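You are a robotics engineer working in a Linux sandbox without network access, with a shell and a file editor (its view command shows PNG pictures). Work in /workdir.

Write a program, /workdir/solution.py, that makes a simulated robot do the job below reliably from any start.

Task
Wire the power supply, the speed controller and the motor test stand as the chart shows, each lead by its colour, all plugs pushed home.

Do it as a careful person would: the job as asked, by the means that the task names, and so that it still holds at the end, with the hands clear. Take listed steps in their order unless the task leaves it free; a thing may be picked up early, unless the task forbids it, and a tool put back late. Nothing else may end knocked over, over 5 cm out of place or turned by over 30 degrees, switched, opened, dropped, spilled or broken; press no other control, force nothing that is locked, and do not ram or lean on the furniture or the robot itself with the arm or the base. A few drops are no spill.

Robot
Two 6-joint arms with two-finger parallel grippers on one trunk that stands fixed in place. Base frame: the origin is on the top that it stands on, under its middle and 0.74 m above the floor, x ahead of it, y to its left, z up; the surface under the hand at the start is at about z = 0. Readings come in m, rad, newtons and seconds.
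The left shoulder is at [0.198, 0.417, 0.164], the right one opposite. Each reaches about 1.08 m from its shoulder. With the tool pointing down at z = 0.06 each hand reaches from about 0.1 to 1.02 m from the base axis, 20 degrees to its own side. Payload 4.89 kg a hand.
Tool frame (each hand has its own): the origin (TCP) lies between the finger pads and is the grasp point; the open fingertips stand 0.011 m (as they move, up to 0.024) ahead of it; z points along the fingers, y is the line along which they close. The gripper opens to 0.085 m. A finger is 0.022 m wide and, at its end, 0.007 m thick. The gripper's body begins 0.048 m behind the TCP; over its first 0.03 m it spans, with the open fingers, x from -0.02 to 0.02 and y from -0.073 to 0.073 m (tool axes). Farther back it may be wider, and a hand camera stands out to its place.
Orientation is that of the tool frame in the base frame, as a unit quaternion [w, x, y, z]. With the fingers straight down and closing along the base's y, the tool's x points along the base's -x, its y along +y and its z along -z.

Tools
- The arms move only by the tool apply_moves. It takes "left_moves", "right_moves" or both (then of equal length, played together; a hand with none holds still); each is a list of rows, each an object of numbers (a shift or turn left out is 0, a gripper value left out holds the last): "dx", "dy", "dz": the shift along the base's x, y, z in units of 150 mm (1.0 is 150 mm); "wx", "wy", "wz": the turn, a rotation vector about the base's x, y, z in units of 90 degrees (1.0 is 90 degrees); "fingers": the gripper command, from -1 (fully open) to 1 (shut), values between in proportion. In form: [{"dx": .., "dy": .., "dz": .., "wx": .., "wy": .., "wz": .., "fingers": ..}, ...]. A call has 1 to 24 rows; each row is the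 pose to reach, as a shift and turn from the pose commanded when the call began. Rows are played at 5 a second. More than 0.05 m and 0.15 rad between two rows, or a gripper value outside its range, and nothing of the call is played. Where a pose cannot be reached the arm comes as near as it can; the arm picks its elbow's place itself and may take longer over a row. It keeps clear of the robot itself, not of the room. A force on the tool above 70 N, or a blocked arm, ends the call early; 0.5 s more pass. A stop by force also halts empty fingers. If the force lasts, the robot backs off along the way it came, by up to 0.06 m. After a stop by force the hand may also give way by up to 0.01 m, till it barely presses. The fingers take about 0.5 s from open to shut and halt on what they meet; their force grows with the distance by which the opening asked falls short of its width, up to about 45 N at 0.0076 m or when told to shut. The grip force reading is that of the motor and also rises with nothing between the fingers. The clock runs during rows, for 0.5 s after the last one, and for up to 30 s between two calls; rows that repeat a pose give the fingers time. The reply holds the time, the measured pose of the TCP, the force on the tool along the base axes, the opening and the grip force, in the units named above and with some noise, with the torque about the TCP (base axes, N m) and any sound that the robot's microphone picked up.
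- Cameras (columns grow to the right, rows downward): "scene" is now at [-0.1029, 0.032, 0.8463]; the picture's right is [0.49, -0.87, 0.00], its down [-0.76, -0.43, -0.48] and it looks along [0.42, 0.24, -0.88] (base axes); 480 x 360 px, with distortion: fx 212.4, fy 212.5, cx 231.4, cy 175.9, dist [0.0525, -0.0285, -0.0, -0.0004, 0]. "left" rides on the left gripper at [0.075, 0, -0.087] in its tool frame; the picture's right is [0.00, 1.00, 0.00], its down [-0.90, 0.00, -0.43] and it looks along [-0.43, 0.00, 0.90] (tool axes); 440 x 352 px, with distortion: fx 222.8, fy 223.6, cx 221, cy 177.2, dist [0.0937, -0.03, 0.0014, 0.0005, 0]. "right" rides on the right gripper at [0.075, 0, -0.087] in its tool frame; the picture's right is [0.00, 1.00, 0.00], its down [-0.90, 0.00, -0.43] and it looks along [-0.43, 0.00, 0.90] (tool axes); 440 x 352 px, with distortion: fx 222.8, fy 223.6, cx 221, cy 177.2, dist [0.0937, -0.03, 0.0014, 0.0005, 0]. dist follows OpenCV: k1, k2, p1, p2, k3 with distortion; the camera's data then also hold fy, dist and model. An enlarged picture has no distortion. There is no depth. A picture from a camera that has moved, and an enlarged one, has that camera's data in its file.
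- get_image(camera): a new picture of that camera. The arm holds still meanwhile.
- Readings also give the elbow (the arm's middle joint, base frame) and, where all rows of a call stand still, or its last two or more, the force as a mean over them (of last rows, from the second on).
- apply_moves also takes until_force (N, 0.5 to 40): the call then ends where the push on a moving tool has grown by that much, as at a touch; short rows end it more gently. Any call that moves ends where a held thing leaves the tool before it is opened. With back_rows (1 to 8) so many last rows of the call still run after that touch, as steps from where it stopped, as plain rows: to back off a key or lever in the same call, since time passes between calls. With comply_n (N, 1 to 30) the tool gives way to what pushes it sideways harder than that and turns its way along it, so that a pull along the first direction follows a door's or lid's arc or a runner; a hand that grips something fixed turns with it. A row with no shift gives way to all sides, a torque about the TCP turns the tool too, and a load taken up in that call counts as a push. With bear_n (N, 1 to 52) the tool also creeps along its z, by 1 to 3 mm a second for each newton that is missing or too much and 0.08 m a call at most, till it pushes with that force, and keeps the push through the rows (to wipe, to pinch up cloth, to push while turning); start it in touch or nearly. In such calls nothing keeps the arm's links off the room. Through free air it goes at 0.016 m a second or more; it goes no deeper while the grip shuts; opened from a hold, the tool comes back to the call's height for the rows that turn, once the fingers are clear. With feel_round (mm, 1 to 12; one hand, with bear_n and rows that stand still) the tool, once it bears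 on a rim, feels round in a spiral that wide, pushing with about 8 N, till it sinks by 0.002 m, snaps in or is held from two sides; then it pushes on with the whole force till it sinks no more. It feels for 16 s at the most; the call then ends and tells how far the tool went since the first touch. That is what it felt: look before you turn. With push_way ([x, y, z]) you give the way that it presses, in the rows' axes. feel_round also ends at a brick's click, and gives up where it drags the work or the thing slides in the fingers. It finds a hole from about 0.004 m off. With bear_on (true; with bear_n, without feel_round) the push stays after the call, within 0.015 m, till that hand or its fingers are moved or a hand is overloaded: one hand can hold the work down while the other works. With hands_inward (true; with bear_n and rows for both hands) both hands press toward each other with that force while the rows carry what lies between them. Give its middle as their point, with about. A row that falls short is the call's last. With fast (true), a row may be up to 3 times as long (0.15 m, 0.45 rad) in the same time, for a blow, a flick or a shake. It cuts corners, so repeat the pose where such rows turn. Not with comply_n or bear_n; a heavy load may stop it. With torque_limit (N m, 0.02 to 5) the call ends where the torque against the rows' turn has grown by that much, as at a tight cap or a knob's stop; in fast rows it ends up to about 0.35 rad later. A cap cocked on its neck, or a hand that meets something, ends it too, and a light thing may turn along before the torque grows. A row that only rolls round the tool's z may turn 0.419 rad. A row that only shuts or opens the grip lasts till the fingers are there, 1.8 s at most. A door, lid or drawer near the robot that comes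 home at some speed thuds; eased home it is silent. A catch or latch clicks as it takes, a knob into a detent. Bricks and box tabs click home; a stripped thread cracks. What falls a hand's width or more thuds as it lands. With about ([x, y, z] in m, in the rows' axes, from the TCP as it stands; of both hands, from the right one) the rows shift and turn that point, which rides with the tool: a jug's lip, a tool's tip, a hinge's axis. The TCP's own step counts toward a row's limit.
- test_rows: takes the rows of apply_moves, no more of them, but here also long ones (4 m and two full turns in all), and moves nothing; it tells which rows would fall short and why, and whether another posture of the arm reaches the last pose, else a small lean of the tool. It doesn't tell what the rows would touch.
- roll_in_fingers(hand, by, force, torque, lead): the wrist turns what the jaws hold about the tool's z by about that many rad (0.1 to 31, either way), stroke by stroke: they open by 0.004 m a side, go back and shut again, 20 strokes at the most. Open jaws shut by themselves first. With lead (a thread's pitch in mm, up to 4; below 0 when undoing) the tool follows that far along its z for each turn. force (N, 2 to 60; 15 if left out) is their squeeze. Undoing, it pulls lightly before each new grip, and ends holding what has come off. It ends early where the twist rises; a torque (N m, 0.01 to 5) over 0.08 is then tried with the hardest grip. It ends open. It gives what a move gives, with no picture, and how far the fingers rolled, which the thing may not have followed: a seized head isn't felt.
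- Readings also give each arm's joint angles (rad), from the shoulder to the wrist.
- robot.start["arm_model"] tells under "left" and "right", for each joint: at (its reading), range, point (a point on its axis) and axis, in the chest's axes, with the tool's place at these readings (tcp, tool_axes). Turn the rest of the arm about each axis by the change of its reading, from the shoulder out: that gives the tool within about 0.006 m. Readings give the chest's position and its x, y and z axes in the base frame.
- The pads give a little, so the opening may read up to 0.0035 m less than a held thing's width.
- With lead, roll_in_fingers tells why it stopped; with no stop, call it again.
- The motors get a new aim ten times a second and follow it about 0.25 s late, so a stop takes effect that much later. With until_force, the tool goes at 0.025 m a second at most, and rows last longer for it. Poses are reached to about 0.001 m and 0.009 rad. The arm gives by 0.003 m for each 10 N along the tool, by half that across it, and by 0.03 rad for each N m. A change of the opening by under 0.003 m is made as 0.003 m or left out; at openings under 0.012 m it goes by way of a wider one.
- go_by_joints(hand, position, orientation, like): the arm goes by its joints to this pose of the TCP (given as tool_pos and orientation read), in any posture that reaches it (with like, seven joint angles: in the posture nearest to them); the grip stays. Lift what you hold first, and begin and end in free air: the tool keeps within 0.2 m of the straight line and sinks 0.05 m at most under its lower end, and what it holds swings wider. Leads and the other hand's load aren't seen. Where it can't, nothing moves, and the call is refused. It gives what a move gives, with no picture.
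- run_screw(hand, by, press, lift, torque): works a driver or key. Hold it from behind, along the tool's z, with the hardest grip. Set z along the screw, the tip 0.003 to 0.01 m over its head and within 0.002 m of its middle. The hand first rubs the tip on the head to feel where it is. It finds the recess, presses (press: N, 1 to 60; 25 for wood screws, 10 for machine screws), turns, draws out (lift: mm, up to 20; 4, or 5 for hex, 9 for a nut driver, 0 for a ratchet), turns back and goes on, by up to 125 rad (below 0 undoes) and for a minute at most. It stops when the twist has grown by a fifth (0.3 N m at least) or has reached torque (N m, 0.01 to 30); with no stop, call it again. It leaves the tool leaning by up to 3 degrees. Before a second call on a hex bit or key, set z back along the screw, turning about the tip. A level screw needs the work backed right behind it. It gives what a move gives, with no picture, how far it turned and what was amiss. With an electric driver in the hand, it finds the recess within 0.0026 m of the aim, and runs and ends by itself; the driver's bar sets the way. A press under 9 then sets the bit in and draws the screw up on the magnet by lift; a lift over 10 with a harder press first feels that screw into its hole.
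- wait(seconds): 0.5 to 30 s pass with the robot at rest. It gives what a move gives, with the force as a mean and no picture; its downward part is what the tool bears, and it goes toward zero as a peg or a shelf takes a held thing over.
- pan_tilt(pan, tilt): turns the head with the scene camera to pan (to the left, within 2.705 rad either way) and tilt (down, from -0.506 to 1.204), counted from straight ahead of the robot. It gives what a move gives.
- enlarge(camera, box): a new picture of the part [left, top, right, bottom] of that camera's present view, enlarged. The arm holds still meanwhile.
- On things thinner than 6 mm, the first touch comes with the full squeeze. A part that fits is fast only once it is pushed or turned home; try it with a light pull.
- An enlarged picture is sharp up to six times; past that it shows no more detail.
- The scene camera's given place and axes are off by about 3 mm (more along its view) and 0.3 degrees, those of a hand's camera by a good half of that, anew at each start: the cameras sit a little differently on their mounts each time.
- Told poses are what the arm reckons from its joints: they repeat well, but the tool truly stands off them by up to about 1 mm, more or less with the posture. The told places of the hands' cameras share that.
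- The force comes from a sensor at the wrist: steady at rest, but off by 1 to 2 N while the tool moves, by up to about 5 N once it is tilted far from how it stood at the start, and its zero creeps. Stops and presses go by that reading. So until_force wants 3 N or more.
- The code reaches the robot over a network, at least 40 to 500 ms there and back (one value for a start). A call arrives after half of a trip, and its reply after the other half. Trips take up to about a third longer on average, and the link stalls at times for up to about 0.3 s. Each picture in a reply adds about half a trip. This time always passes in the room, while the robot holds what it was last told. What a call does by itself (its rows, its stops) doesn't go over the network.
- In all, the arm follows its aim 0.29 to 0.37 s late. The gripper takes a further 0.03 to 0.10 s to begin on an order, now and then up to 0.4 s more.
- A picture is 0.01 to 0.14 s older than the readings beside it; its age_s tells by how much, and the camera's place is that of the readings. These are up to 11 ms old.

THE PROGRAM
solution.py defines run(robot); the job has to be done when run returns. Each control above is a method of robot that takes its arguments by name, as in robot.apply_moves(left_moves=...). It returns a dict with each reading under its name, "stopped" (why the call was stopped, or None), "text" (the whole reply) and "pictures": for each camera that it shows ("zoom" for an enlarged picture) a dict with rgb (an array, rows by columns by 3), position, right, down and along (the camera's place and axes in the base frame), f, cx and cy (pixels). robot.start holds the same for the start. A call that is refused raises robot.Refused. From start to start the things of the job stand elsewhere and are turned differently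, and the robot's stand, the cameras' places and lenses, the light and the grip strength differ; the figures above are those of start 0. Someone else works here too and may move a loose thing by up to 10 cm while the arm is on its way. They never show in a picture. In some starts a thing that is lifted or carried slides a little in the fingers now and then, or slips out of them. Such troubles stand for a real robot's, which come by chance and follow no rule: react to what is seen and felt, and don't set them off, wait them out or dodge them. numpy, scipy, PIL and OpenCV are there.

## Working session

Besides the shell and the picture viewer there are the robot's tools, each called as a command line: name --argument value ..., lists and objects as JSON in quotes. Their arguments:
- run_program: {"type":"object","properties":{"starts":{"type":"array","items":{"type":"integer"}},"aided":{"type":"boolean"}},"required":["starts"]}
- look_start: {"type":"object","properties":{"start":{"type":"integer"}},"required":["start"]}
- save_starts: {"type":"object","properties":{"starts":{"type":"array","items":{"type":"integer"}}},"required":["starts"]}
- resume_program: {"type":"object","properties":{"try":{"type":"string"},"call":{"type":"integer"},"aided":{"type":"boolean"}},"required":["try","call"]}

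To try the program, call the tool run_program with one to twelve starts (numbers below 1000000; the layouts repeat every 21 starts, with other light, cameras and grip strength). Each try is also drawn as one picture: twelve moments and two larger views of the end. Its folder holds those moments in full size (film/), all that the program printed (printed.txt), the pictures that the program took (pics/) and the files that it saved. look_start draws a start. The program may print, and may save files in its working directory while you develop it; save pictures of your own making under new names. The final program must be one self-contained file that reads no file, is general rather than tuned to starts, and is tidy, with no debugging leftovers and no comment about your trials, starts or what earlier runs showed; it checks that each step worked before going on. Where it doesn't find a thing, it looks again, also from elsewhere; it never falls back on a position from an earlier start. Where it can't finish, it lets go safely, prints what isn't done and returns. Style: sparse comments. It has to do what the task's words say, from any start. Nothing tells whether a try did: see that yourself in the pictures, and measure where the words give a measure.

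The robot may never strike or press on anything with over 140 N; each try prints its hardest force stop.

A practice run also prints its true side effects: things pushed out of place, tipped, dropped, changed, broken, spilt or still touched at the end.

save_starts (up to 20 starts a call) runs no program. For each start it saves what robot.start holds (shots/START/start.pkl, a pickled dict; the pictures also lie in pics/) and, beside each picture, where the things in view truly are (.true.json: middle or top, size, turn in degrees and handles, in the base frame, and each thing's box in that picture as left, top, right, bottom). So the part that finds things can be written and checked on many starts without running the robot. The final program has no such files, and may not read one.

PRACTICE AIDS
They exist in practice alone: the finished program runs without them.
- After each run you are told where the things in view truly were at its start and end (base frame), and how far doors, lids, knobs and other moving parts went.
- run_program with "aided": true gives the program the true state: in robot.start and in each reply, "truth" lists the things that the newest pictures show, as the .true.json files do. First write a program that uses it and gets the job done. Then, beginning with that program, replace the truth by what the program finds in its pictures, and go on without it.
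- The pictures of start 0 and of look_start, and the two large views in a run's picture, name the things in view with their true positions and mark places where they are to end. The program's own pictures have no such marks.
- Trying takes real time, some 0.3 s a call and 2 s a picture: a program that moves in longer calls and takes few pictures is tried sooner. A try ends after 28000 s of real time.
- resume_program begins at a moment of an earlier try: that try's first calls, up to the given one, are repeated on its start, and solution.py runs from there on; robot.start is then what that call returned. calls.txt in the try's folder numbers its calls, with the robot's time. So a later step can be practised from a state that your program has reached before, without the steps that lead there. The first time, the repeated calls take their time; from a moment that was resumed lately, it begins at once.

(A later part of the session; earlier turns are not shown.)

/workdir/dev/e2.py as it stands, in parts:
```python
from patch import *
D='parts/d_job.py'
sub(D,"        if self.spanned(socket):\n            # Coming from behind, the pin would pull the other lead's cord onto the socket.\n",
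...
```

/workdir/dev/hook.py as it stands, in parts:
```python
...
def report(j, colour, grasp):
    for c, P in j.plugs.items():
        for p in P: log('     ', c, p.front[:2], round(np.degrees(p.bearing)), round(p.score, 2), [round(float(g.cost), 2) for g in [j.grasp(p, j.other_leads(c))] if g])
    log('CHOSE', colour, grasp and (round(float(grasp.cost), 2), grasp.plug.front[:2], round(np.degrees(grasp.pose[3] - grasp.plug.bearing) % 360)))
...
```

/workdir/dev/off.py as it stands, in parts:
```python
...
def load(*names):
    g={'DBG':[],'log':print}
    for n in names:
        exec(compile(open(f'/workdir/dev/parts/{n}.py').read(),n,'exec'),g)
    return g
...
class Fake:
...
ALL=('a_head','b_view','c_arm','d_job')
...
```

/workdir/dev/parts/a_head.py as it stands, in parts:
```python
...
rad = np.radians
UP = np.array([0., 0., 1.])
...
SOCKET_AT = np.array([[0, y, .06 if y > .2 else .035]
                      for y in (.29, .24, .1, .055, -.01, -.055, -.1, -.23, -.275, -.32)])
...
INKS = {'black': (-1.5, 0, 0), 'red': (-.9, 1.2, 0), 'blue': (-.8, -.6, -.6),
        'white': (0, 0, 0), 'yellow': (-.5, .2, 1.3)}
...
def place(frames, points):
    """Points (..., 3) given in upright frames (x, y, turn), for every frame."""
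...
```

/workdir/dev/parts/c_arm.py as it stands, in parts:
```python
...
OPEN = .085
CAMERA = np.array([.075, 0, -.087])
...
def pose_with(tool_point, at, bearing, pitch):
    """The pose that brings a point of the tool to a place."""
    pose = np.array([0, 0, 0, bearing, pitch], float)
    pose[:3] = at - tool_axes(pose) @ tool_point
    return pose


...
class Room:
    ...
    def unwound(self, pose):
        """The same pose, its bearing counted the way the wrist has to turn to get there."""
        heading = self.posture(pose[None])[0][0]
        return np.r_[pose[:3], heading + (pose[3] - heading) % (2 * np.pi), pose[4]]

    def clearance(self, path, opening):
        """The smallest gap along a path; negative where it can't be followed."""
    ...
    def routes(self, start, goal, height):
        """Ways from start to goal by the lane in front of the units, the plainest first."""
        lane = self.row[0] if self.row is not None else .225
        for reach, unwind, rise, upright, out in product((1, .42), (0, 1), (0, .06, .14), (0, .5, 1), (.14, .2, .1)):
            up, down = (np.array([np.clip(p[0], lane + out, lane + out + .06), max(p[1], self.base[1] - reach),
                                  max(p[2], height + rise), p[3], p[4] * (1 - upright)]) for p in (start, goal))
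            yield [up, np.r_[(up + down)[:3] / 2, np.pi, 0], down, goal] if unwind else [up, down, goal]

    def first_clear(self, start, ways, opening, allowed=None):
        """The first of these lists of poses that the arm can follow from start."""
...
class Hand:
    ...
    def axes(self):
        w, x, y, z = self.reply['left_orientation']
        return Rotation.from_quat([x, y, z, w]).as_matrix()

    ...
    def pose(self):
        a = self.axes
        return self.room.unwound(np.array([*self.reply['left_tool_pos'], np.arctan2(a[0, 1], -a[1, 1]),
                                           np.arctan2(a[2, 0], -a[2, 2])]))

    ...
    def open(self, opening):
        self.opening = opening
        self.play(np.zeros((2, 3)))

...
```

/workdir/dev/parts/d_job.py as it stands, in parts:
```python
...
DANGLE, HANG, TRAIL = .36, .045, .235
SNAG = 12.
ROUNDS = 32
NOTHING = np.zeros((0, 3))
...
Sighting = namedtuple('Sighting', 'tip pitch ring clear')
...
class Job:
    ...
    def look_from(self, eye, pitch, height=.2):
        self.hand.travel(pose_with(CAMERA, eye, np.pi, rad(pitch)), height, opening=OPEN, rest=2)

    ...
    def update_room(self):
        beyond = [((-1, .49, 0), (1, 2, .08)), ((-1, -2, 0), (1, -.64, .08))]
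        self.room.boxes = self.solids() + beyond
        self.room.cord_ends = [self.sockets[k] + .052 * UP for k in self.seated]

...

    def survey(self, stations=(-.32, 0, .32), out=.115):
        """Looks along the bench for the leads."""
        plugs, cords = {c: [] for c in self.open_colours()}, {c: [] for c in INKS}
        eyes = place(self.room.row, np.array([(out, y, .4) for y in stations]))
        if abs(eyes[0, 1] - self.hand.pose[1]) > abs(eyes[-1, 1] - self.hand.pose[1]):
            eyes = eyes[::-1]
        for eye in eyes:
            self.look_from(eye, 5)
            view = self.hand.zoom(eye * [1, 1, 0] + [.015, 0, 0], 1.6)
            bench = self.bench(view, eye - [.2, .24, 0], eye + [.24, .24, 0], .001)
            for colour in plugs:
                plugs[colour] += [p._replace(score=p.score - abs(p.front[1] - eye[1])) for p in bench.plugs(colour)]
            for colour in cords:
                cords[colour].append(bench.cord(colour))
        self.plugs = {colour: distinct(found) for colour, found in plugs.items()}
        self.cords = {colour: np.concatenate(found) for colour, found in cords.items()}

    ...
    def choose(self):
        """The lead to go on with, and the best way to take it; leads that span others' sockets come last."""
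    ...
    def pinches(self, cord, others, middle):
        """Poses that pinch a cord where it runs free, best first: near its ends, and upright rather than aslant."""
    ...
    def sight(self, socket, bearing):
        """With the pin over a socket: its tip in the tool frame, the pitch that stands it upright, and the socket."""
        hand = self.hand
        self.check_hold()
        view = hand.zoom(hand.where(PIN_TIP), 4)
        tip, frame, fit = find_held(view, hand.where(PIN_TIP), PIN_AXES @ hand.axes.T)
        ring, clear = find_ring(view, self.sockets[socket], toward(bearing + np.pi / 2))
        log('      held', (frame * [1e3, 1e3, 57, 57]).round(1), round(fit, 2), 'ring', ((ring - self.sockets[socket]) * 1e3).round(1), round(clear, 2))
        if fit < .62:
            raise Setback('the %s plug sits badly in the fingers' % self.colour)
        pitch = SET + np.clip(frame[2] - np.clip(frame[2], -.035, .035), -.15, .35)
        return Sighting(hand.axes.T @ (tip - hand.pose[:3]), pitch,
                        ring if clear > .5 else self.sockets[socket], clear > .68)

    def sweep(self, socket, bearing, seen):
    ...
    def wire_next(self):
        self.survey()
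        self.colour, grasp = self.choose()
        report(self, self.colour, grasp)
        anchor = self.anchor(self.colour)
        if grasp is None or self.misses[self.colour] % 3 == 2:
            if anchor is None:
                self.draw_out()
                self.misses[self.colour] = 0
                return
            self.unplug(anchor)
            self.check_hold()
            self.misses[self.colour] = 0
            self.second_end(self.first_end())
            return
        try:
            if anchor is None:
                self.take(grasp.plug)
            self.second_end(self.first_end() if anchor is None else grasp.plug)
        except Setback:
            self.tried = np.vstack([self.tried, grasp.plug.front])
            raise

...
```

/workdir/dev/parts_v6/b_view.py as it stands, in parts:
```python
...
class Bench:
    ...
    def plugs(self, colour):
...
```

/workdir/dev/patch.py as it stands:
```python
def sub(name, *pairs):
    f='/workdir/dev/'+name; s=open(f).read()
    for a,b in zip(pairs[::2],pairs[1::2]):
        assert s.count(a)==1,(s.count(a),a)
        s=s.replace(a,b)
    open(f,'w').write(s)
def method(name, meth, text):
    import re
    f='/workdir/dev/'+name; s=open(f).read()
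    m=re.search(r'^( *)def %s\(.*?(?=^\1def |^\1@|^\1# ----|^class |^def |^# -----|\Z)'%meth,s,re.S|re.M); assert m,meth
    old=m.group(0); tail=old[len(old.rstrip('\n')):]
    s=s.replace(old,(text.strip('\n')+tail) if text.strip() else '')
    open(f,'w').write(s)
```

```bash
cd /workdir/dev; cat > e3.py <<'EOF'
from patch import *
D='parts/d_job.py'
sub(D,'''        return Sighting(hand.axes.T @ (tip - hand.pose[:3]), pitch,
                        ring if clear > .5 else self.sockets[socket], clear > .68)
''','''        if clear < .5 or (clear < .68 and np.linalg.norm(ring - self.sockets[socket]) > .0035):
            ring = self.sockets[socket] + .001 * UP
        return Sighting(hand.axes.T @ (tip - hand.pose[:3]), pitch, ring, clear > .68)
''',
"def survey(self, stations=(-.32, 0, .32), out=.115):","def survey(self, stations, out):",
'''        self.survey()
        self.colour, grasp = self.choose()
        report(self, self.colour, grasp)
''','''        for stations, out in SURVEYS:
            self.survey(stations, out)
            self.colour, grasp = self.choose()
            report(self, self.colour, grasp)
            if self.plugs[self.colour]:
                break
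''',
"SNAG = 12.\n","SURVEYS = ((-.32, 0, .32), .115), ((-.38, -.14, .14, .38), .15)\nSNAG = 12.\n")
EOF
python3 e3.py && python3 build.py hook.py; cat > t_surv.py <<'EOF'
from off import *
g=load(*ALL);globals().update(g)
W={'black': (1, 3), 'red': (0, 2), 'blue': (5, 7), 'white': (6, 9), 'yellow': (4, 8)}
for k,d in pickle.load(open('cache.pkl','rb')).items():
    j=Job(Fake());j.room.row=d['row'];j.room.chart=d['chart'];j.sockets=place(d['row'],SOCKET_AT);j.wiring=W;j.update_room()
    o=[]
    P=[pose_with(CAMERA,e,np.pi,rad(5)) for st,out in SURVEYS for e in place(j.room.row,np.array([(out,y,.4) for y in st]))]
    P=P[:3]+P[3:][::-1]+[pose_with(CAMERA,place(j.room.row,np.array([.13,0,.5])),np.pi,rad(20))]
    for a,b in zip(P,P[1:]):
        o.append((j.room.first_clear(a,chain([[b]],j.room.routes(a,b,.2)),OPEN) is not None, round(j.room.clearance(j.room.unwound(b)[None],OPEN),3)))
    print(k,d['row'][1].round(2),o)
print(list(j.pinches(NOTHING,NOTHING,UP)))
EOF
python3 t_surv.py | sed 's/np.float64//g'
```

```text
1426 lines
0 0.44 [(True, (0.189)), (True, (0.189)), (True, (0.158)), (True, (0.158)), (True, (0.158)), (True, (0.17)), (True, (0.185))]
10 0.29 [(True, (0.204)), (True, (0.164)), (True, (0.139)), (True, (0.157)), (True, (0.191)), (True, (0.127)), (True, (0.183))]
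11 0.24 [(True, (0.166)), (True, (0.159)), (True, (0.129)), (True, (0.133)), (True, (0.139)), (True, (0.096)), (True, (0.183))]
12 0.14 [(True, (0.196)), (True, (0.193)), (True, (0.162)), (True, (0.171)), (True, (0.184)), (True, (0.062)), (True, (0.185))]
14 0.44 [(True, (0.166)), (True, (0.187)), (True, (0.211)), (True, (0.134)), (True, (0.138)), (True, (0.142)), (True, (0.185))]
19 0.39 [(True, (0.196)), (True, (0.158)), (True, (0.148)), (True, (0.146)), (True, (0.187)), (True, (0.201)), (True, (0.184))]
2 0.34 [(True, (0.167)), (True, (0.151)), (True, (0.192)), (True, (0.124)), (True, (0.15)), (True, (0.163)), (True, (0.184))]
3 0.39 [(True, (0.18)), (True, (0.219)), (True, (0.208)), (True, (0.167)), (True, (0.132)), (True, (0.109)), (True, (0.184))]
4 0.44 [(True, (0.173)), (True, (0.195)), (True, (0.197)), (True, (0.152)), (True, (0.133)), (True, (0.12)), (True, (0.185))]
5 0.44 [(True, (0.208)), (True, (0.236)), (True, (0.211)), (True, (0.204)), (True, (0.15)), (True, (0.103)), (True, (0.185))]
7 0.24 [(True, (0.172)), (True, (0.148)), (True, (0.117)), (True, (0.131)), (True, (0.153)), (True, (0.095)), (True, (0.183))]
8 0.04 [(True, (0.189)), (True, (0.194)), (True, (0.159)), (True, (0.178)), (True, (0.119)), (False, -1.0), (True, (0.186))]
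[]
```

```bash
cd /workdir/dev; cat > e4.py <<'EOF'
from patch import *
D='parts/d_job.py'
sub(D,"""        for eye in eyes:
            self.look_from(eye, 5)
""","""        for eye in eyes:
            if self.room.clearance(self.room.unwound(pose_with(CAMERA, eye, np.pi, rad(5)))[None], OPEN) < .01:
                continue
            self.look_from(eye, 5)
""","{c: [] for c in INKS}","{c: [NOTHING] for c in INKS}")
EOF
python3 e4.py && python3 build.py hook.py; tail -3 ../runs/032_start63/log.txt | cut -c1-150
```

```text
1428 lines
403 empty_sockets<work enlarge 1s 
404 withdraw<withdraw mv3 3s t1158.3 p[0.3621 0.163  0.2501] 180/32 j6 0.23 F[-0.6 -0.6  0.3] T[ 0.14 -0.06 -0.02] w0.0851 g0  stops so far: 1, the ha
405 look_from<withdraw mv10 6s t1161.0 p[0.396  0.4376 0.3927] 180/20 j6 -0.35 F[-0.4 -0.5  0.3] T[ 0.12 -0.03 -0.01] w0.0851 g0  stops so far: 1, the
```

run_program --starts '[67,68,70,73,74,75,77,78,79,80,81,82]'

```text
start 67: the program ran to its end; ended at 1231 s after 403 calls; force stops 0; side effects: none; picture: runs/033_start67/film.png
truly, at the start (base frame, m): red test lead middle [0.415, 0.159, 0.003]; red banana plug middle [0.415, 0.332, 0.006], turned 1.0 degrees; red banana plug middle [0.414, -0.015, 0.006], turned 120.0 degrees; black test lead middle [0.377, 0.62, 0.003]; black banana plug middle [0.428, 0.786, 0.006], turned -15.0 degrees; yellow test lead middle [0.324, 0.158, 0.003]; blue test lead middle [0.396, 0.364, 0.003]; blue banana plug middle [0.382, 0.536, 0.006], turned 11.0 degrees; blue banana plug middle [0.406, 0.191, 0.006], turned 82.0 degrees; white test lead middle [0.376, 0.619, 0.003]; white banana plug middle [0.385, 0.792, 0.006], turned -2.0 degrees; retract box middle [0.255, 1.005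, 0.016], turned -90.0 degrees; receiver box middle [0.205, 1.12, 0.012], turned -90.0 degrees; spinner box middle [0.115, 1.12, 0.021], turned -90.0 degrees; wheel box middle [0.295, 1.12, 0.015], turned -90.0 degrees; motor box middle [0.025, 1.12, 0.02], turned -90.0 degrees
truly, at the end (base frame, m): red test lead middle [0.189, 0.641, 0.085]; red banana plug middle [0.225, 0.54, 0.046], turned 94.0 degrees; red banana plug middle [0.225, 0.73, 0.07], turned 0.0 degrees; black test lead middle [0.197, 0.594, 0.081]; black banana plug middle [0.225, 0.68, 0.07], turned -118.0 degrees; yellow test lead middle [0.233, 0.296, 0.093]; yellow banana plug middle [0.225, 0.165, 0.046], turned -178.0 degrees; yellow banana plug middle [0.225, 0.43, 0.046], turned -66.0 degrees; blue test lead middle [0.229, 0.286, 0.096]; blue banana plug middle [0.225, 0.385, 0.046], turned 119.0 degrees; blue banana plug middle [0.225, 0.21, 0.046], turned 6.0 degrees; white test lead middle [0.226, 0.244, 0.091]; white banana plug middle [0.225, 0.12, 0.046], turned -126.0 degrees; white banana plug middle [0.225, 0.34, 0.046], turned -20.0 degrees; wiring chart middle [0.55, 0.339, 0.133], turned -95.0 degrees
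Trying again: the black plug does not go home in supply -
Trying again: the black plug is not where it should be
Trying again: the black plug is not where it should be

start 68: the program ran to its end; ended at 952 s after 313 calls; force stops 0; side effects: none; picture: runs/033_start68/film.png
truly, at the start (base frame, m): red test lead middle [0.377, 0.148, 0.003]; red banana plug middle [0.374, 0.321, 0.006], turned 2.0 degrees; red banana plug middle [0.38, -0.026, 0.006], turned 4.0 degrees; black test lead middle [0.287, 0.639, 0.003]; black banana plug middle [0.273, 0.813, 0.006], turned 6.0 degrees; yellow test lead middle [0.324, 0.197, 0.003]; yellow banana plug middle [0.311, 0.37, 0.006], turned 5.0 degrees; yellow banana plug middle [0.337, 0.023, 0.006], turned 180.0 degrees; blue test lead middle [0.399, 0.372, 0.003]; blue banana plug middle [0.399, 0.547, 0.006], turned 2.0 degrees; blue banana plug middle [0.4, 0.199, 0.006], turned 2.0 degrees; white test lead middle [0.405, 0.595, 0.003]; white banana plug middle [0.437, 0.766, 0.006], turned -9.0 degrees; white banana plug middle [0.374, 0.424, 0.006], turned -8.0 degrees; retract box middle [0.255, 1.005, 0.016], turned -90.0 degrees; wheel box middle [0.295, 1.12, 0.015], turned -90.0 degrees
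truly, at the end (base frame, m): red test lead middle [0.187, 0.637, 0.083]; red banana plug middle [0.225, 0.73, 0.07], turned 10.0 degrees; black test lead middle [0.183, 0.589, 0.09]; black banana plug middle [0.225, 0.68, 0.07], turned 9.0 degrees; yellow test lead middle [0.228, 0.307, 0.079]; yellow banana plug middle [0.225, 0.165, 0.046], turned 66.0 degrees; blue test lead middle [0.222, 0.327, 0.083]; blue banana plug middle [0.225, 0.385, 0.046], turned -180.0 degrees; blue banana plug middle [0.225, 0.21, 0.046], turned 42.0 degrees; white test lead middle [0.219, 0.249, 0.091]; white banana plug middle [0.225, 0.12, 0.046], turned 27.0 degrees; wiring chart middle [0.572, 0.304, 0.133], turned -103.0 degrees

start 70: the program ran to its end; ended at 833 s after 289 calls; force stops 0; side effects: none; picture: runs/033_start70/film.png
truly, at the start (base frame, m): red test lead middle [0.373, -0.017, 0.003]; red banana plug middle [0.37, 0.157, 0.006], turned 2.0 degrees; red banana plug middle [0.376, -0.191, 0.006], turned 4.0 degrees; black test lead middle [0.308, 0.459, 0.003]; black banana plug middle [0.321, 0.627, 0.006], turned 9.0 degrees; black banana plug middle [0.303, 0.292, 0.006], turned -174.0 degrees; yellow test lead middle [0.321, -0.067, 0.003]; yellow banana plug middle [0.305, 0.107, 0.006], turned 6.0 degrees; yellow banana plug middle [0.338, -0.24, 0.006], turned -179.0 degrees; blue test lead middle [0.404, 0.203, 0.003]; blue banana plug middle [0.392, 0.376, 0.006], turned 6.0 degrees; blue banana plug middle [0.417, 0.029, 0.006], turned 6.0 degrees; white test lead middle [0.313, 0.389, 0.004]; white banana plug middle [0.284, 0.558, 0.006], turned 15.0 degrees; white banana plug middle [0.329, 0.216, 0.006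], turned -174.0 degrees; wiring chart middle [0.551, 0.311, 0.133], turned -85.0 degrees
truly, at the end (base frame, m): red test lead middle [0.218, 0.429, 0.084]; black test lead middle [0.222, 0.38, 0.09]; black banana plug middle [0.225, 0.295, 0.046], turned -153.0 degrees; yellow test lead middle [0.216, 0.094, 0.092]; yellow banana plug middle [0.225, -0.035, 0.046], turned -178.0 degrees; yellow banana plug middle [0.225, 0.23, 0.046], turned 133.0 degrees; blue test lead middle [0.183, 0.082, 0.084]; blue banana plug middle [0.225, 0.185, 0.046], turned -103.0 degrees; blue banana plug middle [0.225, 0.01, 0.046], turned 7.0 degrees; white test lead middle [0.206, 0.039, 0.095]; white banana plug middle [0.225, -0.08, 0.046], turned -102.0 degrees; white banana plug middle [0.225, 0.14, 0.046], turned 6.0 degrees; wiring chart middle [0.551, 0.311, 0.133], turned -85.0 degrees

start 73: the program ran to its end; ended at 884 s after 282 calls; force stops 0; side effects: none; picture: runs/033_start73/film.png
truly, at the start (base frame, m): red test lead middle [0.449, 0.034, 0.003]; red banana plug middle [0.429, 0.206, 0.006], turned 8.0 degrees; red banana plug middle [0.469, -0.139, 0.006], turned 10.0 degrees; black test lead middle [0.4, 0.467, 0.003]; black banana plug middle [0.467, 0.624, 0.006], turned -13.0 degrees; black banana plug middle [0.326, 0.313, 0.006], turned 8.0 degrees; yellow test lead middle [0.32, 0.056, 0.003]; yellow banana plug middle [0.316, 0.23, 0.006], turned 2.0 degrees; yellow banana plug middle [0.323, -0.118, 0.006], turned 177.0 degrees; blue test lead middle [0.434, 0.276, 0.003]; blue banana plug middle [0.444, 0.45, 0.006], turned -1.0 degrees; blue banana plug middle [0.424, 0.103, 0.006], turned 4.0 degrees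; white test lead middle [0.34, 0.487, 0.005]; white banana plug middle [0.348, 0.658, 0.006], turned 170.0 degrees; white banana plug middle [0.363, 0.314, 0.006], turned 9.0 degrees; retract box middle [0.255, 0.855, 0.016], turned -90.0 degrees
truly, at the end (base frame, m): red test lead middle [0.224, 0.468, 0.099]; red banana plug middle [0.225, 0.58, 0.07], turned 72.0 degrees; red banana plug middle [0.225, 0.39, 0.046], turned 1.0 degrees; black test lead middle [0.224, 0.424, 0.095]; black banana plug middle [0.225, 0.53, 0.07], turned 41.0 degrees; black banana plug middle [0.225, 0.345, 0.046], turned -4.0 degrees; yellow test lead middle [0.215, 0.143, 0.091]; yellow banana plug middle [0.225, 0.015, 0.046], turned 169.0 degrees; yellow banana plug middle [0.225, 0.28, 0.046], turned 173.0 degrees; blue test lead middle [0.183, 0.134, 0.076]; blue banana plug middle [0.225, 0.235, 0.046], turned -91.0 degrees; blue banana plug middle [0.225, 0.06, 0.046], turned 3.0 degrees; white test lead middle [0.215, 0.09, 0.083]; white banana plug middle [0.225, -0.03, 0.046], turned 163.0 degrees; white banana plug middle [0.225, 0.19, 0.046], turned -170.0 degrees; wiring chart middle [0.595, 0.314, 0.133], turned -82.0 degrees

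start 74: the program ran to its end; ended at 807 s after 302 calls; force stops 0; side effects: none; picture: runs/033_start74/film.png
truly, at the start (base frame, m): red test lead middle [0.328, -0.085, 0.003]; red banana plug middle [0.353, 0.087, 0.006], turned -7.0 degrees; red banana plug middle [0.303, -0.258, 0.006], turned -5.0 degrees; black test lead middle [0.281, 0.493, 0.003]; black banana plug middle [0.322, 0.324, 0.006], turned 16.0 degrees; yellow test lead middle [0.333, 0.073, 0.003]; yellow banana plug middle [0.33, 0.247, 0.006], turned 1.0 degrees; yellow banana plug middle [0.334, -0.101, 0.006], turned 179.0 degrees; blue test lead middle [0.391, 0.21, 0.003]; blue banana plug middle [0.395, 0.383, 0.006], turned 0.0 degrees; blue banana plug middle [0.387, 0.036, 0.006], turned 1.0 degrees; white test lead middle [0.381, 0.41, 0.003]; white banana plug middle [0.377, 0.584, 0.006], turned 3.0 degrees; white banana plug middle [0.385, 0.236, 0.006], turned 4.0 degrees; wiring chart middle [0.543, 0.276, 0.133], turned -88.0 degrees; retract box middle [0.255, 0.805, 0.016], turned -90.0 degrees
truly, at the end (base frame, m): red test lead middle [0.189, 0.422, 0.091]; red banana plug middle [0.225, 0.34, 0.046], turned 177.0 degrees; red banana plug middle [0.225, 0.53, 0.07], turned 111.0 degrees; black test lead middle [0.245, 0.369, 0.103]; black banana plug middle [0.225, 0.48, 0.07], turned 171.0 degrees; black banana plug middle [0.225, 0.295, 0.046], turned 40.0 degrees; yellow test lead middle [0.216, 0.094, 0.092]; yellow banana plug middle [0.225, 0.23, 0.046], turned -116.0 degrees; yellow banana plug middle [0.225, -0.035, 0.046], turned -8.0 degrees; blue test lead middle [0.185, 0.081, 0.078]; blue banana plug middle [0.225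, 0.185, 0.046], turned -60.0 degrees; blue banana plug middle [0.225, 0.01, 0.046], turned 1.0 degrees; white test lead middle [0.201, 0.03, 0.092]; white banana plug middle [0.225, -0.08, 0.046], turned -105.0 degrees; white banana plug middle [0.225, 0.14, 0.046], turned 3.0 degrees; wiring chart middle [0.543, 0.276, 0.133], turned -88.0 degrees
Trying again: the red plug is not where it should be

start 75: the program ran to its end; ended at 869 s after 305 calls; force stops 0; side effects: none; picture: runs/033_start75/film.png
truly, at the start (base frame, m): red test lead middle [0.491, -0.002, 0.003]; red banana plug middle [0.464, 0.17, 0.006], turned 10.0 degrees; red banana plug middle [0.518, -0.174, 0.006], turned 12.0 degrees; black test lead middle [0.307, 0.366, 0.003]; black banana plug middle [0.297, 0.54, 0.006], turned 5.0 degrees; black banana plug middle [0.318, 0.193, 0.006], turned 6.0 degrees; yellow test lead middle [0.366, -0.123, 0.003]; yellow banana plug middle [0.326, 0.046, 0.006], turned 14.0 degrees; yellow banana plug middle [0.405, -0.293, 0.006], turned -171.0 degrees; blue test lead middle [0.401, 0.231, 0.003]; blue banana plug middle [0.4, 0.405, 0.006], turned 2.0 degrees; blue banana plug middle [0.402, 0.057, 0.006], turned 2.0 degrees; white test lead middle [0.377, 0.367, 0.003]; white banana plug middle [0.394, 0.541, 0.006], turned -4.0 degrees; white banana plug middle [0.361, 0.194, 0.006], turned -3.0 degrees; wiring chart middle [0.598, 0.161, 0.133], turned -87.0 degrees
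truly, at the end (base frame, m): red test lead middle [0.213, 0.334, 0.079]; red banana plug middle [0.225, 0.43, 0.07], turned 46.0 degrees; red banana plug middle [0.225, 0.24, 0.046], turned 15.0 degrees; black test lead middle [0.236, 0.271, 0.098]; black banana plug middle [0.225, 0.38, 0.07], turned 152.0 degrees; black banana plug middle [0.225, 0.195, 0.046], turned 8.0 degrees; yellow test lead middle [0.216, -0.004, 0.093]; yellow banana plug middle [0.225, 0.13, 0.046], turned -148.0 degrees; yellow banana plug middle [0.225, -0.135, 0.046], turned -1.0 degrees; blue test lead middle [0.185, -0.017, 0.07]; blue banana plug middle [0.225, 0.085, 0.046], turned -48.0 degrees; blue banana plug middle [0.225, -0.09, 0.046], turned 3.0 degrees; white test lead middle [0.205, -0.061, 0.092]; white banana plug middle [0.225, -0.18, 0.046], turned -92.0 degrees; white banana plug middle [0.225, 0.04, 0.046], turned 4.0 degrees; wiring chart middle [0.598, 0.161, 0.133], turned -87.0 degrees

start 77: the program ran to its end; ended at 1076 s after 351 calls; force stops 0; side effects: none; picture: runs/033_start77/film.png
truly, at the start (base frame, m): red test lead middle [0.358, 0.18, 0.003]; red banana plug middle [0.365, 0.354, 0.006], turned -1.0 degrees; red banana plug middle [0.35, 0.006, 0.006], turned 1.0 degrees; black test lead middle [0.305, 0.676, 0.003]; black banana plug middle [0.283, 0.848, 0.006], turned 9.0 degrees; yellow test lead middle [0.308, 0.18, 0.003]; yellow banana plug middle [0.301, 0.006, 0.006], turned 174.0 degrees; blue test lead middle [0.415, 0.456, 0.003]; blue banana plug middle [0.442, 0.628, 0.006], turned -7.0 degrees; blue banana plug middle [0.388, 0.285, 0.006], turned -7.0 degrees; white test lead middle [0.381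, 0.609, 0.003]; white banana plug middle [0.396, 0.782, 0.006], turned -3.0 degrees; retract box middle [0.255, 1.005, 0.016], turned -90.0 degrees; wheel box middle [0.295, 1.12, 0.015], turned -90.0 degrees; receiver box middle [0.205, 1.12, 0.012], turned -90.0 degrees; wiring chart middle [0.547, 0.298, 0.133], turned -89.0 degrees
truly, at the end (base frame, m): yellow test lead middle [0.223, 0.299, 0.088]; yellow banana plug middle [0.225, 0.165, 0.046], turned -179.0 degrees; blue test lead middle [0.234, 0.283, 0.077]; blue banana plug middle [0.225, 0.385, 0.046], turned 172.0 degrees; blue banana plug middle [0.225, 0.21, 0.046], turned 6.0 degrees; white test lead middle [0.228, 0.245, 0.086]; white banana plug middle [0.225, 0.12, 0.046], turned 44.0 degrees; wiring chart middle [0.547, 0.298, 0.133], turned -89.0 degrees
Trying again: no room to take the blue plug

start 78: the program ran to its end; ended at 1067 s after 338 calls; force stops 11, the hardest at 126 N; side effects: none; picture: runs/033_start78/film.png
truly, at the start (base frame, m): red test lead middle [0.394, 0.055, 0.003]; red banana plug middle [0.356, 0.225, 0.006], turned 14.0 degrees; red banana plug middle [0.432, -0.115, 0.006], turned 16.0 degrees; black test lead middle [0.316, 0.581, 0.003]; black banana plug middle [0.328, 0.755, 0.006], turned -3.0 degrees; black banana plug middle [0.303, 0.408, 0.006], turned -2.0 degrees; yellow test lead middle [0.316, 0.128, 0.003]; yellow banana plug middle [0.312, 0.302, 0.006], turned 2.0 degrees; yellow banana plug middle [0.32, -0.046, 0.006], turned 177.0 degrees; blue test lead middle [0.404, 0.263, 0.003]; blue banana plug middle [0.406, 0.437, 0.006], turned 1.0 degrees; blue banana plug middle [0.404, 0.089, 0.006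], turned 2.0 degrees; white test lead middle [0.387, 0.497, 0.003]; white banana plug middle [0.389, 0.671, 0.006], turned 1.0 degrees; white banana plug middle [0.386, 0.323, 0.006], turned 2.0 degrees; wiring chart middle [0.548, 0.291, 0.133], turned -85.0 degrees
truly, at the end (base frame, m): red test lead middle [0.222, 0.52, 0.097]; red banana plug middle [0.225, 0.63, 0.07], turned -112.0 degrees; black test lead middle [0.264, 0.515, 0.102]; yellow test lead middle [0.22, 0.198, 0.094]; yellow banana plug middle [0.225, 0.33, 0.046], turned 165.0 degrees; yellow banana plug middle [0.225, 0.065, 0.046], turned 23.0 degrees; blue test lead middle [0.184, 0.183, 0.094]; blue banana plug middle [0.225, 0.11, 0.046], turned -177.0 degrees; blue banana plug middle [0.225, 0.285, 0.046], turned 93.0 degrees; white test lead middle [0.206, 0.14, 0.097]; white banana plug middle [0.225, 0.02, 0.046], turned -104.0 degrees; white banana plug middle [0.225, 0.24, 0.046], turned 10.0 degrees; wiring chart middle [0.548, 0.291, 0.133], turned -85.0 degrees
Trying again: the fingers do not hold the blue lead alone
Trying again: the fingers are caught in a cord
Trying again: the arm was held up
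Trying again: the arm was held up
Trying again: the arm was held up
Trying again: the arm was held up
Trying again: the arm was held up
Trying again: the arm was held up
Trying again: the arm was held up
Trying again: the arm was held up
Trying again: the arm was held up
Trying again: the arm was held up
Trying again: the arm was held up

start 79: the program ran to its end; ended at 890 s after 324 calls; force stops 0; side effects: none; picture: runs/033_start79/film.png
truly, at the start (base frame, m): red test lead middle [0.43, 0.151, 0.003]; red banana plug middle [0.425, 0.325, 0.006], turned 3.0 degrees; red banana plug middle [0.435, -0.023, 0.006], turned 5.0 degrees; black test lead middle [0.299, 0.54, 0.003]; black banana plug middle [0.299, 0.714, 0.006], turned 2.0 degrees; black banana plug middle [0.299, 0.366, 0.006], turned 2.0 degrees; yellow test lead middle [0.314, 0.121, 0.003]; yellow banana plug middle [0.313, 0.295, 0.006], turned 1.0 degrees; yellow banana plug middle [0.315, -0.053, 0.006], turned 176.0 degrees; blue test lead middle [0.423, 0.429, 0.003]; blue banana plug middle [0.444, 0.602, 0.006], turned -5.0 degrees; blue banana plug middle [0.402, 0.257, 0.006], turned -5.0 degrees; white test lead middle [0.385, 0.508, 0.003]; white banana plug middle [0.396, 0.681, 0.006], turned -2.0 degrees; white banana plug middle [0.375, 0.334, 0.006], turned -1.0 degrees; retract box middle [0.255, 0.905, 0.016], turned -90.0 degrees
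truly, at the end (base frame, m): red test lead middle [0.22, 0.527, 0.094]; red banana plug middle [0.225, 0.63, 0.07], turned 46.0 degrees; red banana plug middle [0.225, 0.44, 0.046], turned 3.0 degrees; yellow test lead middle [0.227, 0.207, 0.083]; yellow banana plug middle [0.225, 0.33, 0.046], turned 160.0 degrees; yellow banana plug middle [0.225, 0.065, 0.046], turned 119.0 degrees; blue test lead middle [0.183, 0.182, 0.085]; blue banana plug middle [0.225, 0.285, 0.046], turned -73.0 degrees; blue banana plug middle [0.225, 0.11, 0.046], turned 1.0 degrees; white test lead middle [0.202, 0.141, 0.095]; white banana plug middle [0.225, 0.02, 0.046], turned -114.0 degrees; white banana plug middle [0.225, 0.24, 0.046], turned 12.0 degrees; wiring chart middle [0.58, 0.197, 0.133], turned -82.0 degrees
Trying again: no room to take the yellow plug

start 80: the program ran to its end; ended at 1960 s after 724 calls; force stops 1, the hardest at 70 N; side effects: none; picture: runs/033_start80/film.png
truly, at the start (base frame, m): red test lead middle [0.369, 0.012, 0.003]; red banana plug middle [0.354, 0.185, 0.006], turned 6.0 degrees; red banana plug middle [0.384, -0.162, 0.006], turned 8.0 degrees; black test lead middle [0.306, 0.474, 0.003]; black banana plug middle [0.298, 0.648, 0.006], turned 4.0 degrees; black banana plug middle [0.315, 0.3, 0.006], turned 5.0 degrees; yellow test lead middle [0.302, 0.059, 0.003]; yellow banana plug middle [0.298, 0.233, 0.006], turned 2.0 degrees; yellow banana plug middle [0.305, -0.115, 0.006], turned 177.0 degrees; blue test lead middle [0.392, 0.335, 0.003]; blue banana plug middle [0.397, 0.509, 0.006], turned 0.0 degrees; blue banana plug middle [0.388, 0.161, 0.006], turned 3.0 degrees; white test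 lead middle [0.383, 0.466, 0.004]; white banana plug middle [0.361, 0.639, 0.006], turned 119.0 degrees; white banana plug middle [0.433, 0.303, 0.006], turned -2.0 degrees; wiring chart middle [0.57, 0.288, 0.133], turned -79.0 degrees
truly, at the end (base frame, m): red test lead middle [0.222, 0.508, 0.079]; red banana plug middle [0.225, 0.58, 0.07], turned -43.0 degrees; red banana plug middle [0.225, 0.39, 0.046], turned 13.0 degrees; black test lead middle [0.229, 0.434, 0.081]; black banana plug middle [0.225, 0.53, 0.074], turned 7.0 degrees; black banana plug middle [0.225, 0.345, 0.046], turned -1.0 degrees; yellow test lead middle [0.219, 0.145, 0.093]; yellow banana plug middle [0.225, 0.015, 0.046], turned 8.0 degrees; yellow banana plug middle [0.225, 0.28, 0.046], turned -102.0 degrees; blue test lead middle [0.182, 0.134, 0.08]; blue banana plug middle [0.225, 0.06, 0.046], turned -176.0 degrees; blue banana plug middle [0.225, 0.235, 0.046], turned 89.0 degrees; white test lead middle [0.206, 0.089, 0.093]; white banana plug middle [0.225, -0.03, 0.046], turned -105.0 degrees; white banana plug middle [0.225, 0.19, 0.046], turned 11.0 degrees; wiring chart middle [0.57, 0.288, 0.133], turned -79.0 degrees
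Trying again: the red plug sits badly in the fingers
Trying again: the red plug has slipped
Trying again: the red plug is not where it should be
Trying again: the red plug is not where it should be
Trying again: the red plug is not where it should be
Trying again: the red plug has slipped
Trying again: the red plug is not where it should be
Trying again: the black plug does not go home in supply -
Trying again: the black plug does not go home in supply -
Trying again: the black plug is not where it should be

start 81: the program ran to its end; ended at 1182 s after 398 calls; force stops 0; side effects: none; picture: runs/033_start81/film.png
truly, at the start (base frame, m): red test lead middle [0.313, 0.024, 0.003]; red banana plug middle [0.326, 0.195, 0.006], turned 4.0 degrees; red banana plug middle [0.276, -0.146, 0.006], turned -11.0 degrees; black test lead middle [0.304, 0.523, 0.003]; black banana plug middle [0.315, 0.35, 0.006], turned 6.0 degrees; yellow test lead middle [0.371, 0.1, 0.003]; yellow banana plug middle [0.347, 0.272, 0.006], turned 11.0 degrees; yellow banana plug middle [0.396, -0.072, 0.006], turned -171.0 degrees; blue test lead middle [0.412, 0.206, 0.003]; blue banana plug middle [0.413, 0.378, 0.006], turned -6.0 degrees; blue banana plug middle [0.459, 0.046, 0.006], turned -152.0 degrees; white test lead middle [0.372, 0.536, 0.003]; white banana plug middle [0.392, 0.709, 0.006], turned -5.0 degrees; white banana plug middle [0.352, 0.364, 0.006], turned -4.0 degrees; wiring chart middle [0.578, 0.28, 0.133], turned -85.0 degrees
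truly, at the end (base frame, m): red test lead middle [0.213, 0.53, 0.083]; black test lead middle [0.249, 0.469, 0.091]; black banana plug middle [0.225, 0.58, 0.07], turned -171.0 degrees; black banana plug middle [0.225, 0.395, 0.046], turned 9.0 degrees; yellow test lead middle [0.229, 0.207, 0.081]; yellow banana plug middle [0.225, 0.065, 0.046], turned -127.0 degrees; yellow banana plug middle [0.225, 0.33, 0.046], turned -17.0 degrees; blue test lead middle [0.185, 0.185, 0.073]; blue banana plug middle [0.225, 0.285, 0.046], turned -70.0 degrees; blue banana plug middle [0.225, 0.11, 0.046], turned -8.0 degrees; white test lead middle [0.207, 0.141, 0.091]; white banana plug middle [0.225, 0.02, 0.046], turned -89.0 degrees; white banana plug middle [0.225, 0.24, 0.046], turned 7.0 degrees; wiring chart middle [0.578, 0.28, 0.133], turned -85.0 degrees
Trying again: the fingers do not hold the blue lead alone
Trying again: the arm was held up

start 82: the program ran to its end; ended at 916 s after 323 calls; force stops 0; side effects: none; picture: runs/033_start82/film.png
truly, at the start (base frame, m): red test lead middle [0.39, 0.085, 0.003]; red banana plug middle [0.366, 0.256, 0.006], turned -159.0 degrees; red banana plug middle [0.413, -0.088, 0.006], turned 8.0 degrees; black test lead middle [0.284, 0.613, 0.003]; black banana plug middle [0.272, 0.786, 0.006], turned 5.0 degrees; black banana plug middle [0.296, 0.439, 0.006], turned 6.0 degrees; yellow test lead middle [0.334, 0.178, 0.003]; yellow banana plug middle [0.333, 0.351, 0.006], turned 1.0 degrees; yellow banana plug middle [0.335, 0.003, 0.006], turned 168.0 degrees; blue test lead middle [0.397, 0.278, 0.003]; blue banana plug middle [0.416, 0.451, 0.006], turned 173.0 degrees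; blue banana plug middle [0.379, 0.105, 0.006], turned -4.0 degrees; white test lead middle [0.341, 0.613, 0.003]; white banana plug middle [0.334, 0.787, 0.006], turned 4.0 degrees; white banana plug middle [0.349, 0.439, 0.006], turned 5.0 degrees; retract box middle [0.255, 0.955, 0.016], turned -90.0 degrees
truly, at the end (base frame, m): red test lead middle [0.19, 0.593, 0.09]; red banana plug middle [0.225, 0.49, 0.046], turned 59.0 degrees; red banana plug middle [0.225, 0.68, 0.07], turned 10.0 degrees; black test lead middle [0.214, 0.53, 0.082]; black banana plug middle [0.225, 0.445, 0.046], turned -178.0 degrees; black banana plug middle [0.225, 0.63, 0.07], turned 169.0 degrees; yellow test lead middle [0.229, 0.256, 0.08]; yellow banana plug middle [0.225, 0.38, 0.046], turned 177.0 degrees; yellow banana plug middle [0.225, 0.115, 0.046], turned 46.0 degrees; blue test lead middle [0.23, 0.221, 0.074]; blue banana plug middle [0.225, 0.16, 0.046], turned -165.0 degrees; blue banana plug middle [0.225, 0.335, 0.046], turned -18.0 degrees; white test lead middle [0.219, 0.19, 0.1]; white banana plug middle [0.225, 0.07, 0.046], turned -121.0 degrees; white banana plug middle [0.225, 0.29, 0.046], turned -32.0 degrees; wiring chart middle [0.592, 0.366, 0.133], turned -80.0 degrees
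Trying again: the white plug is not where it should be
```

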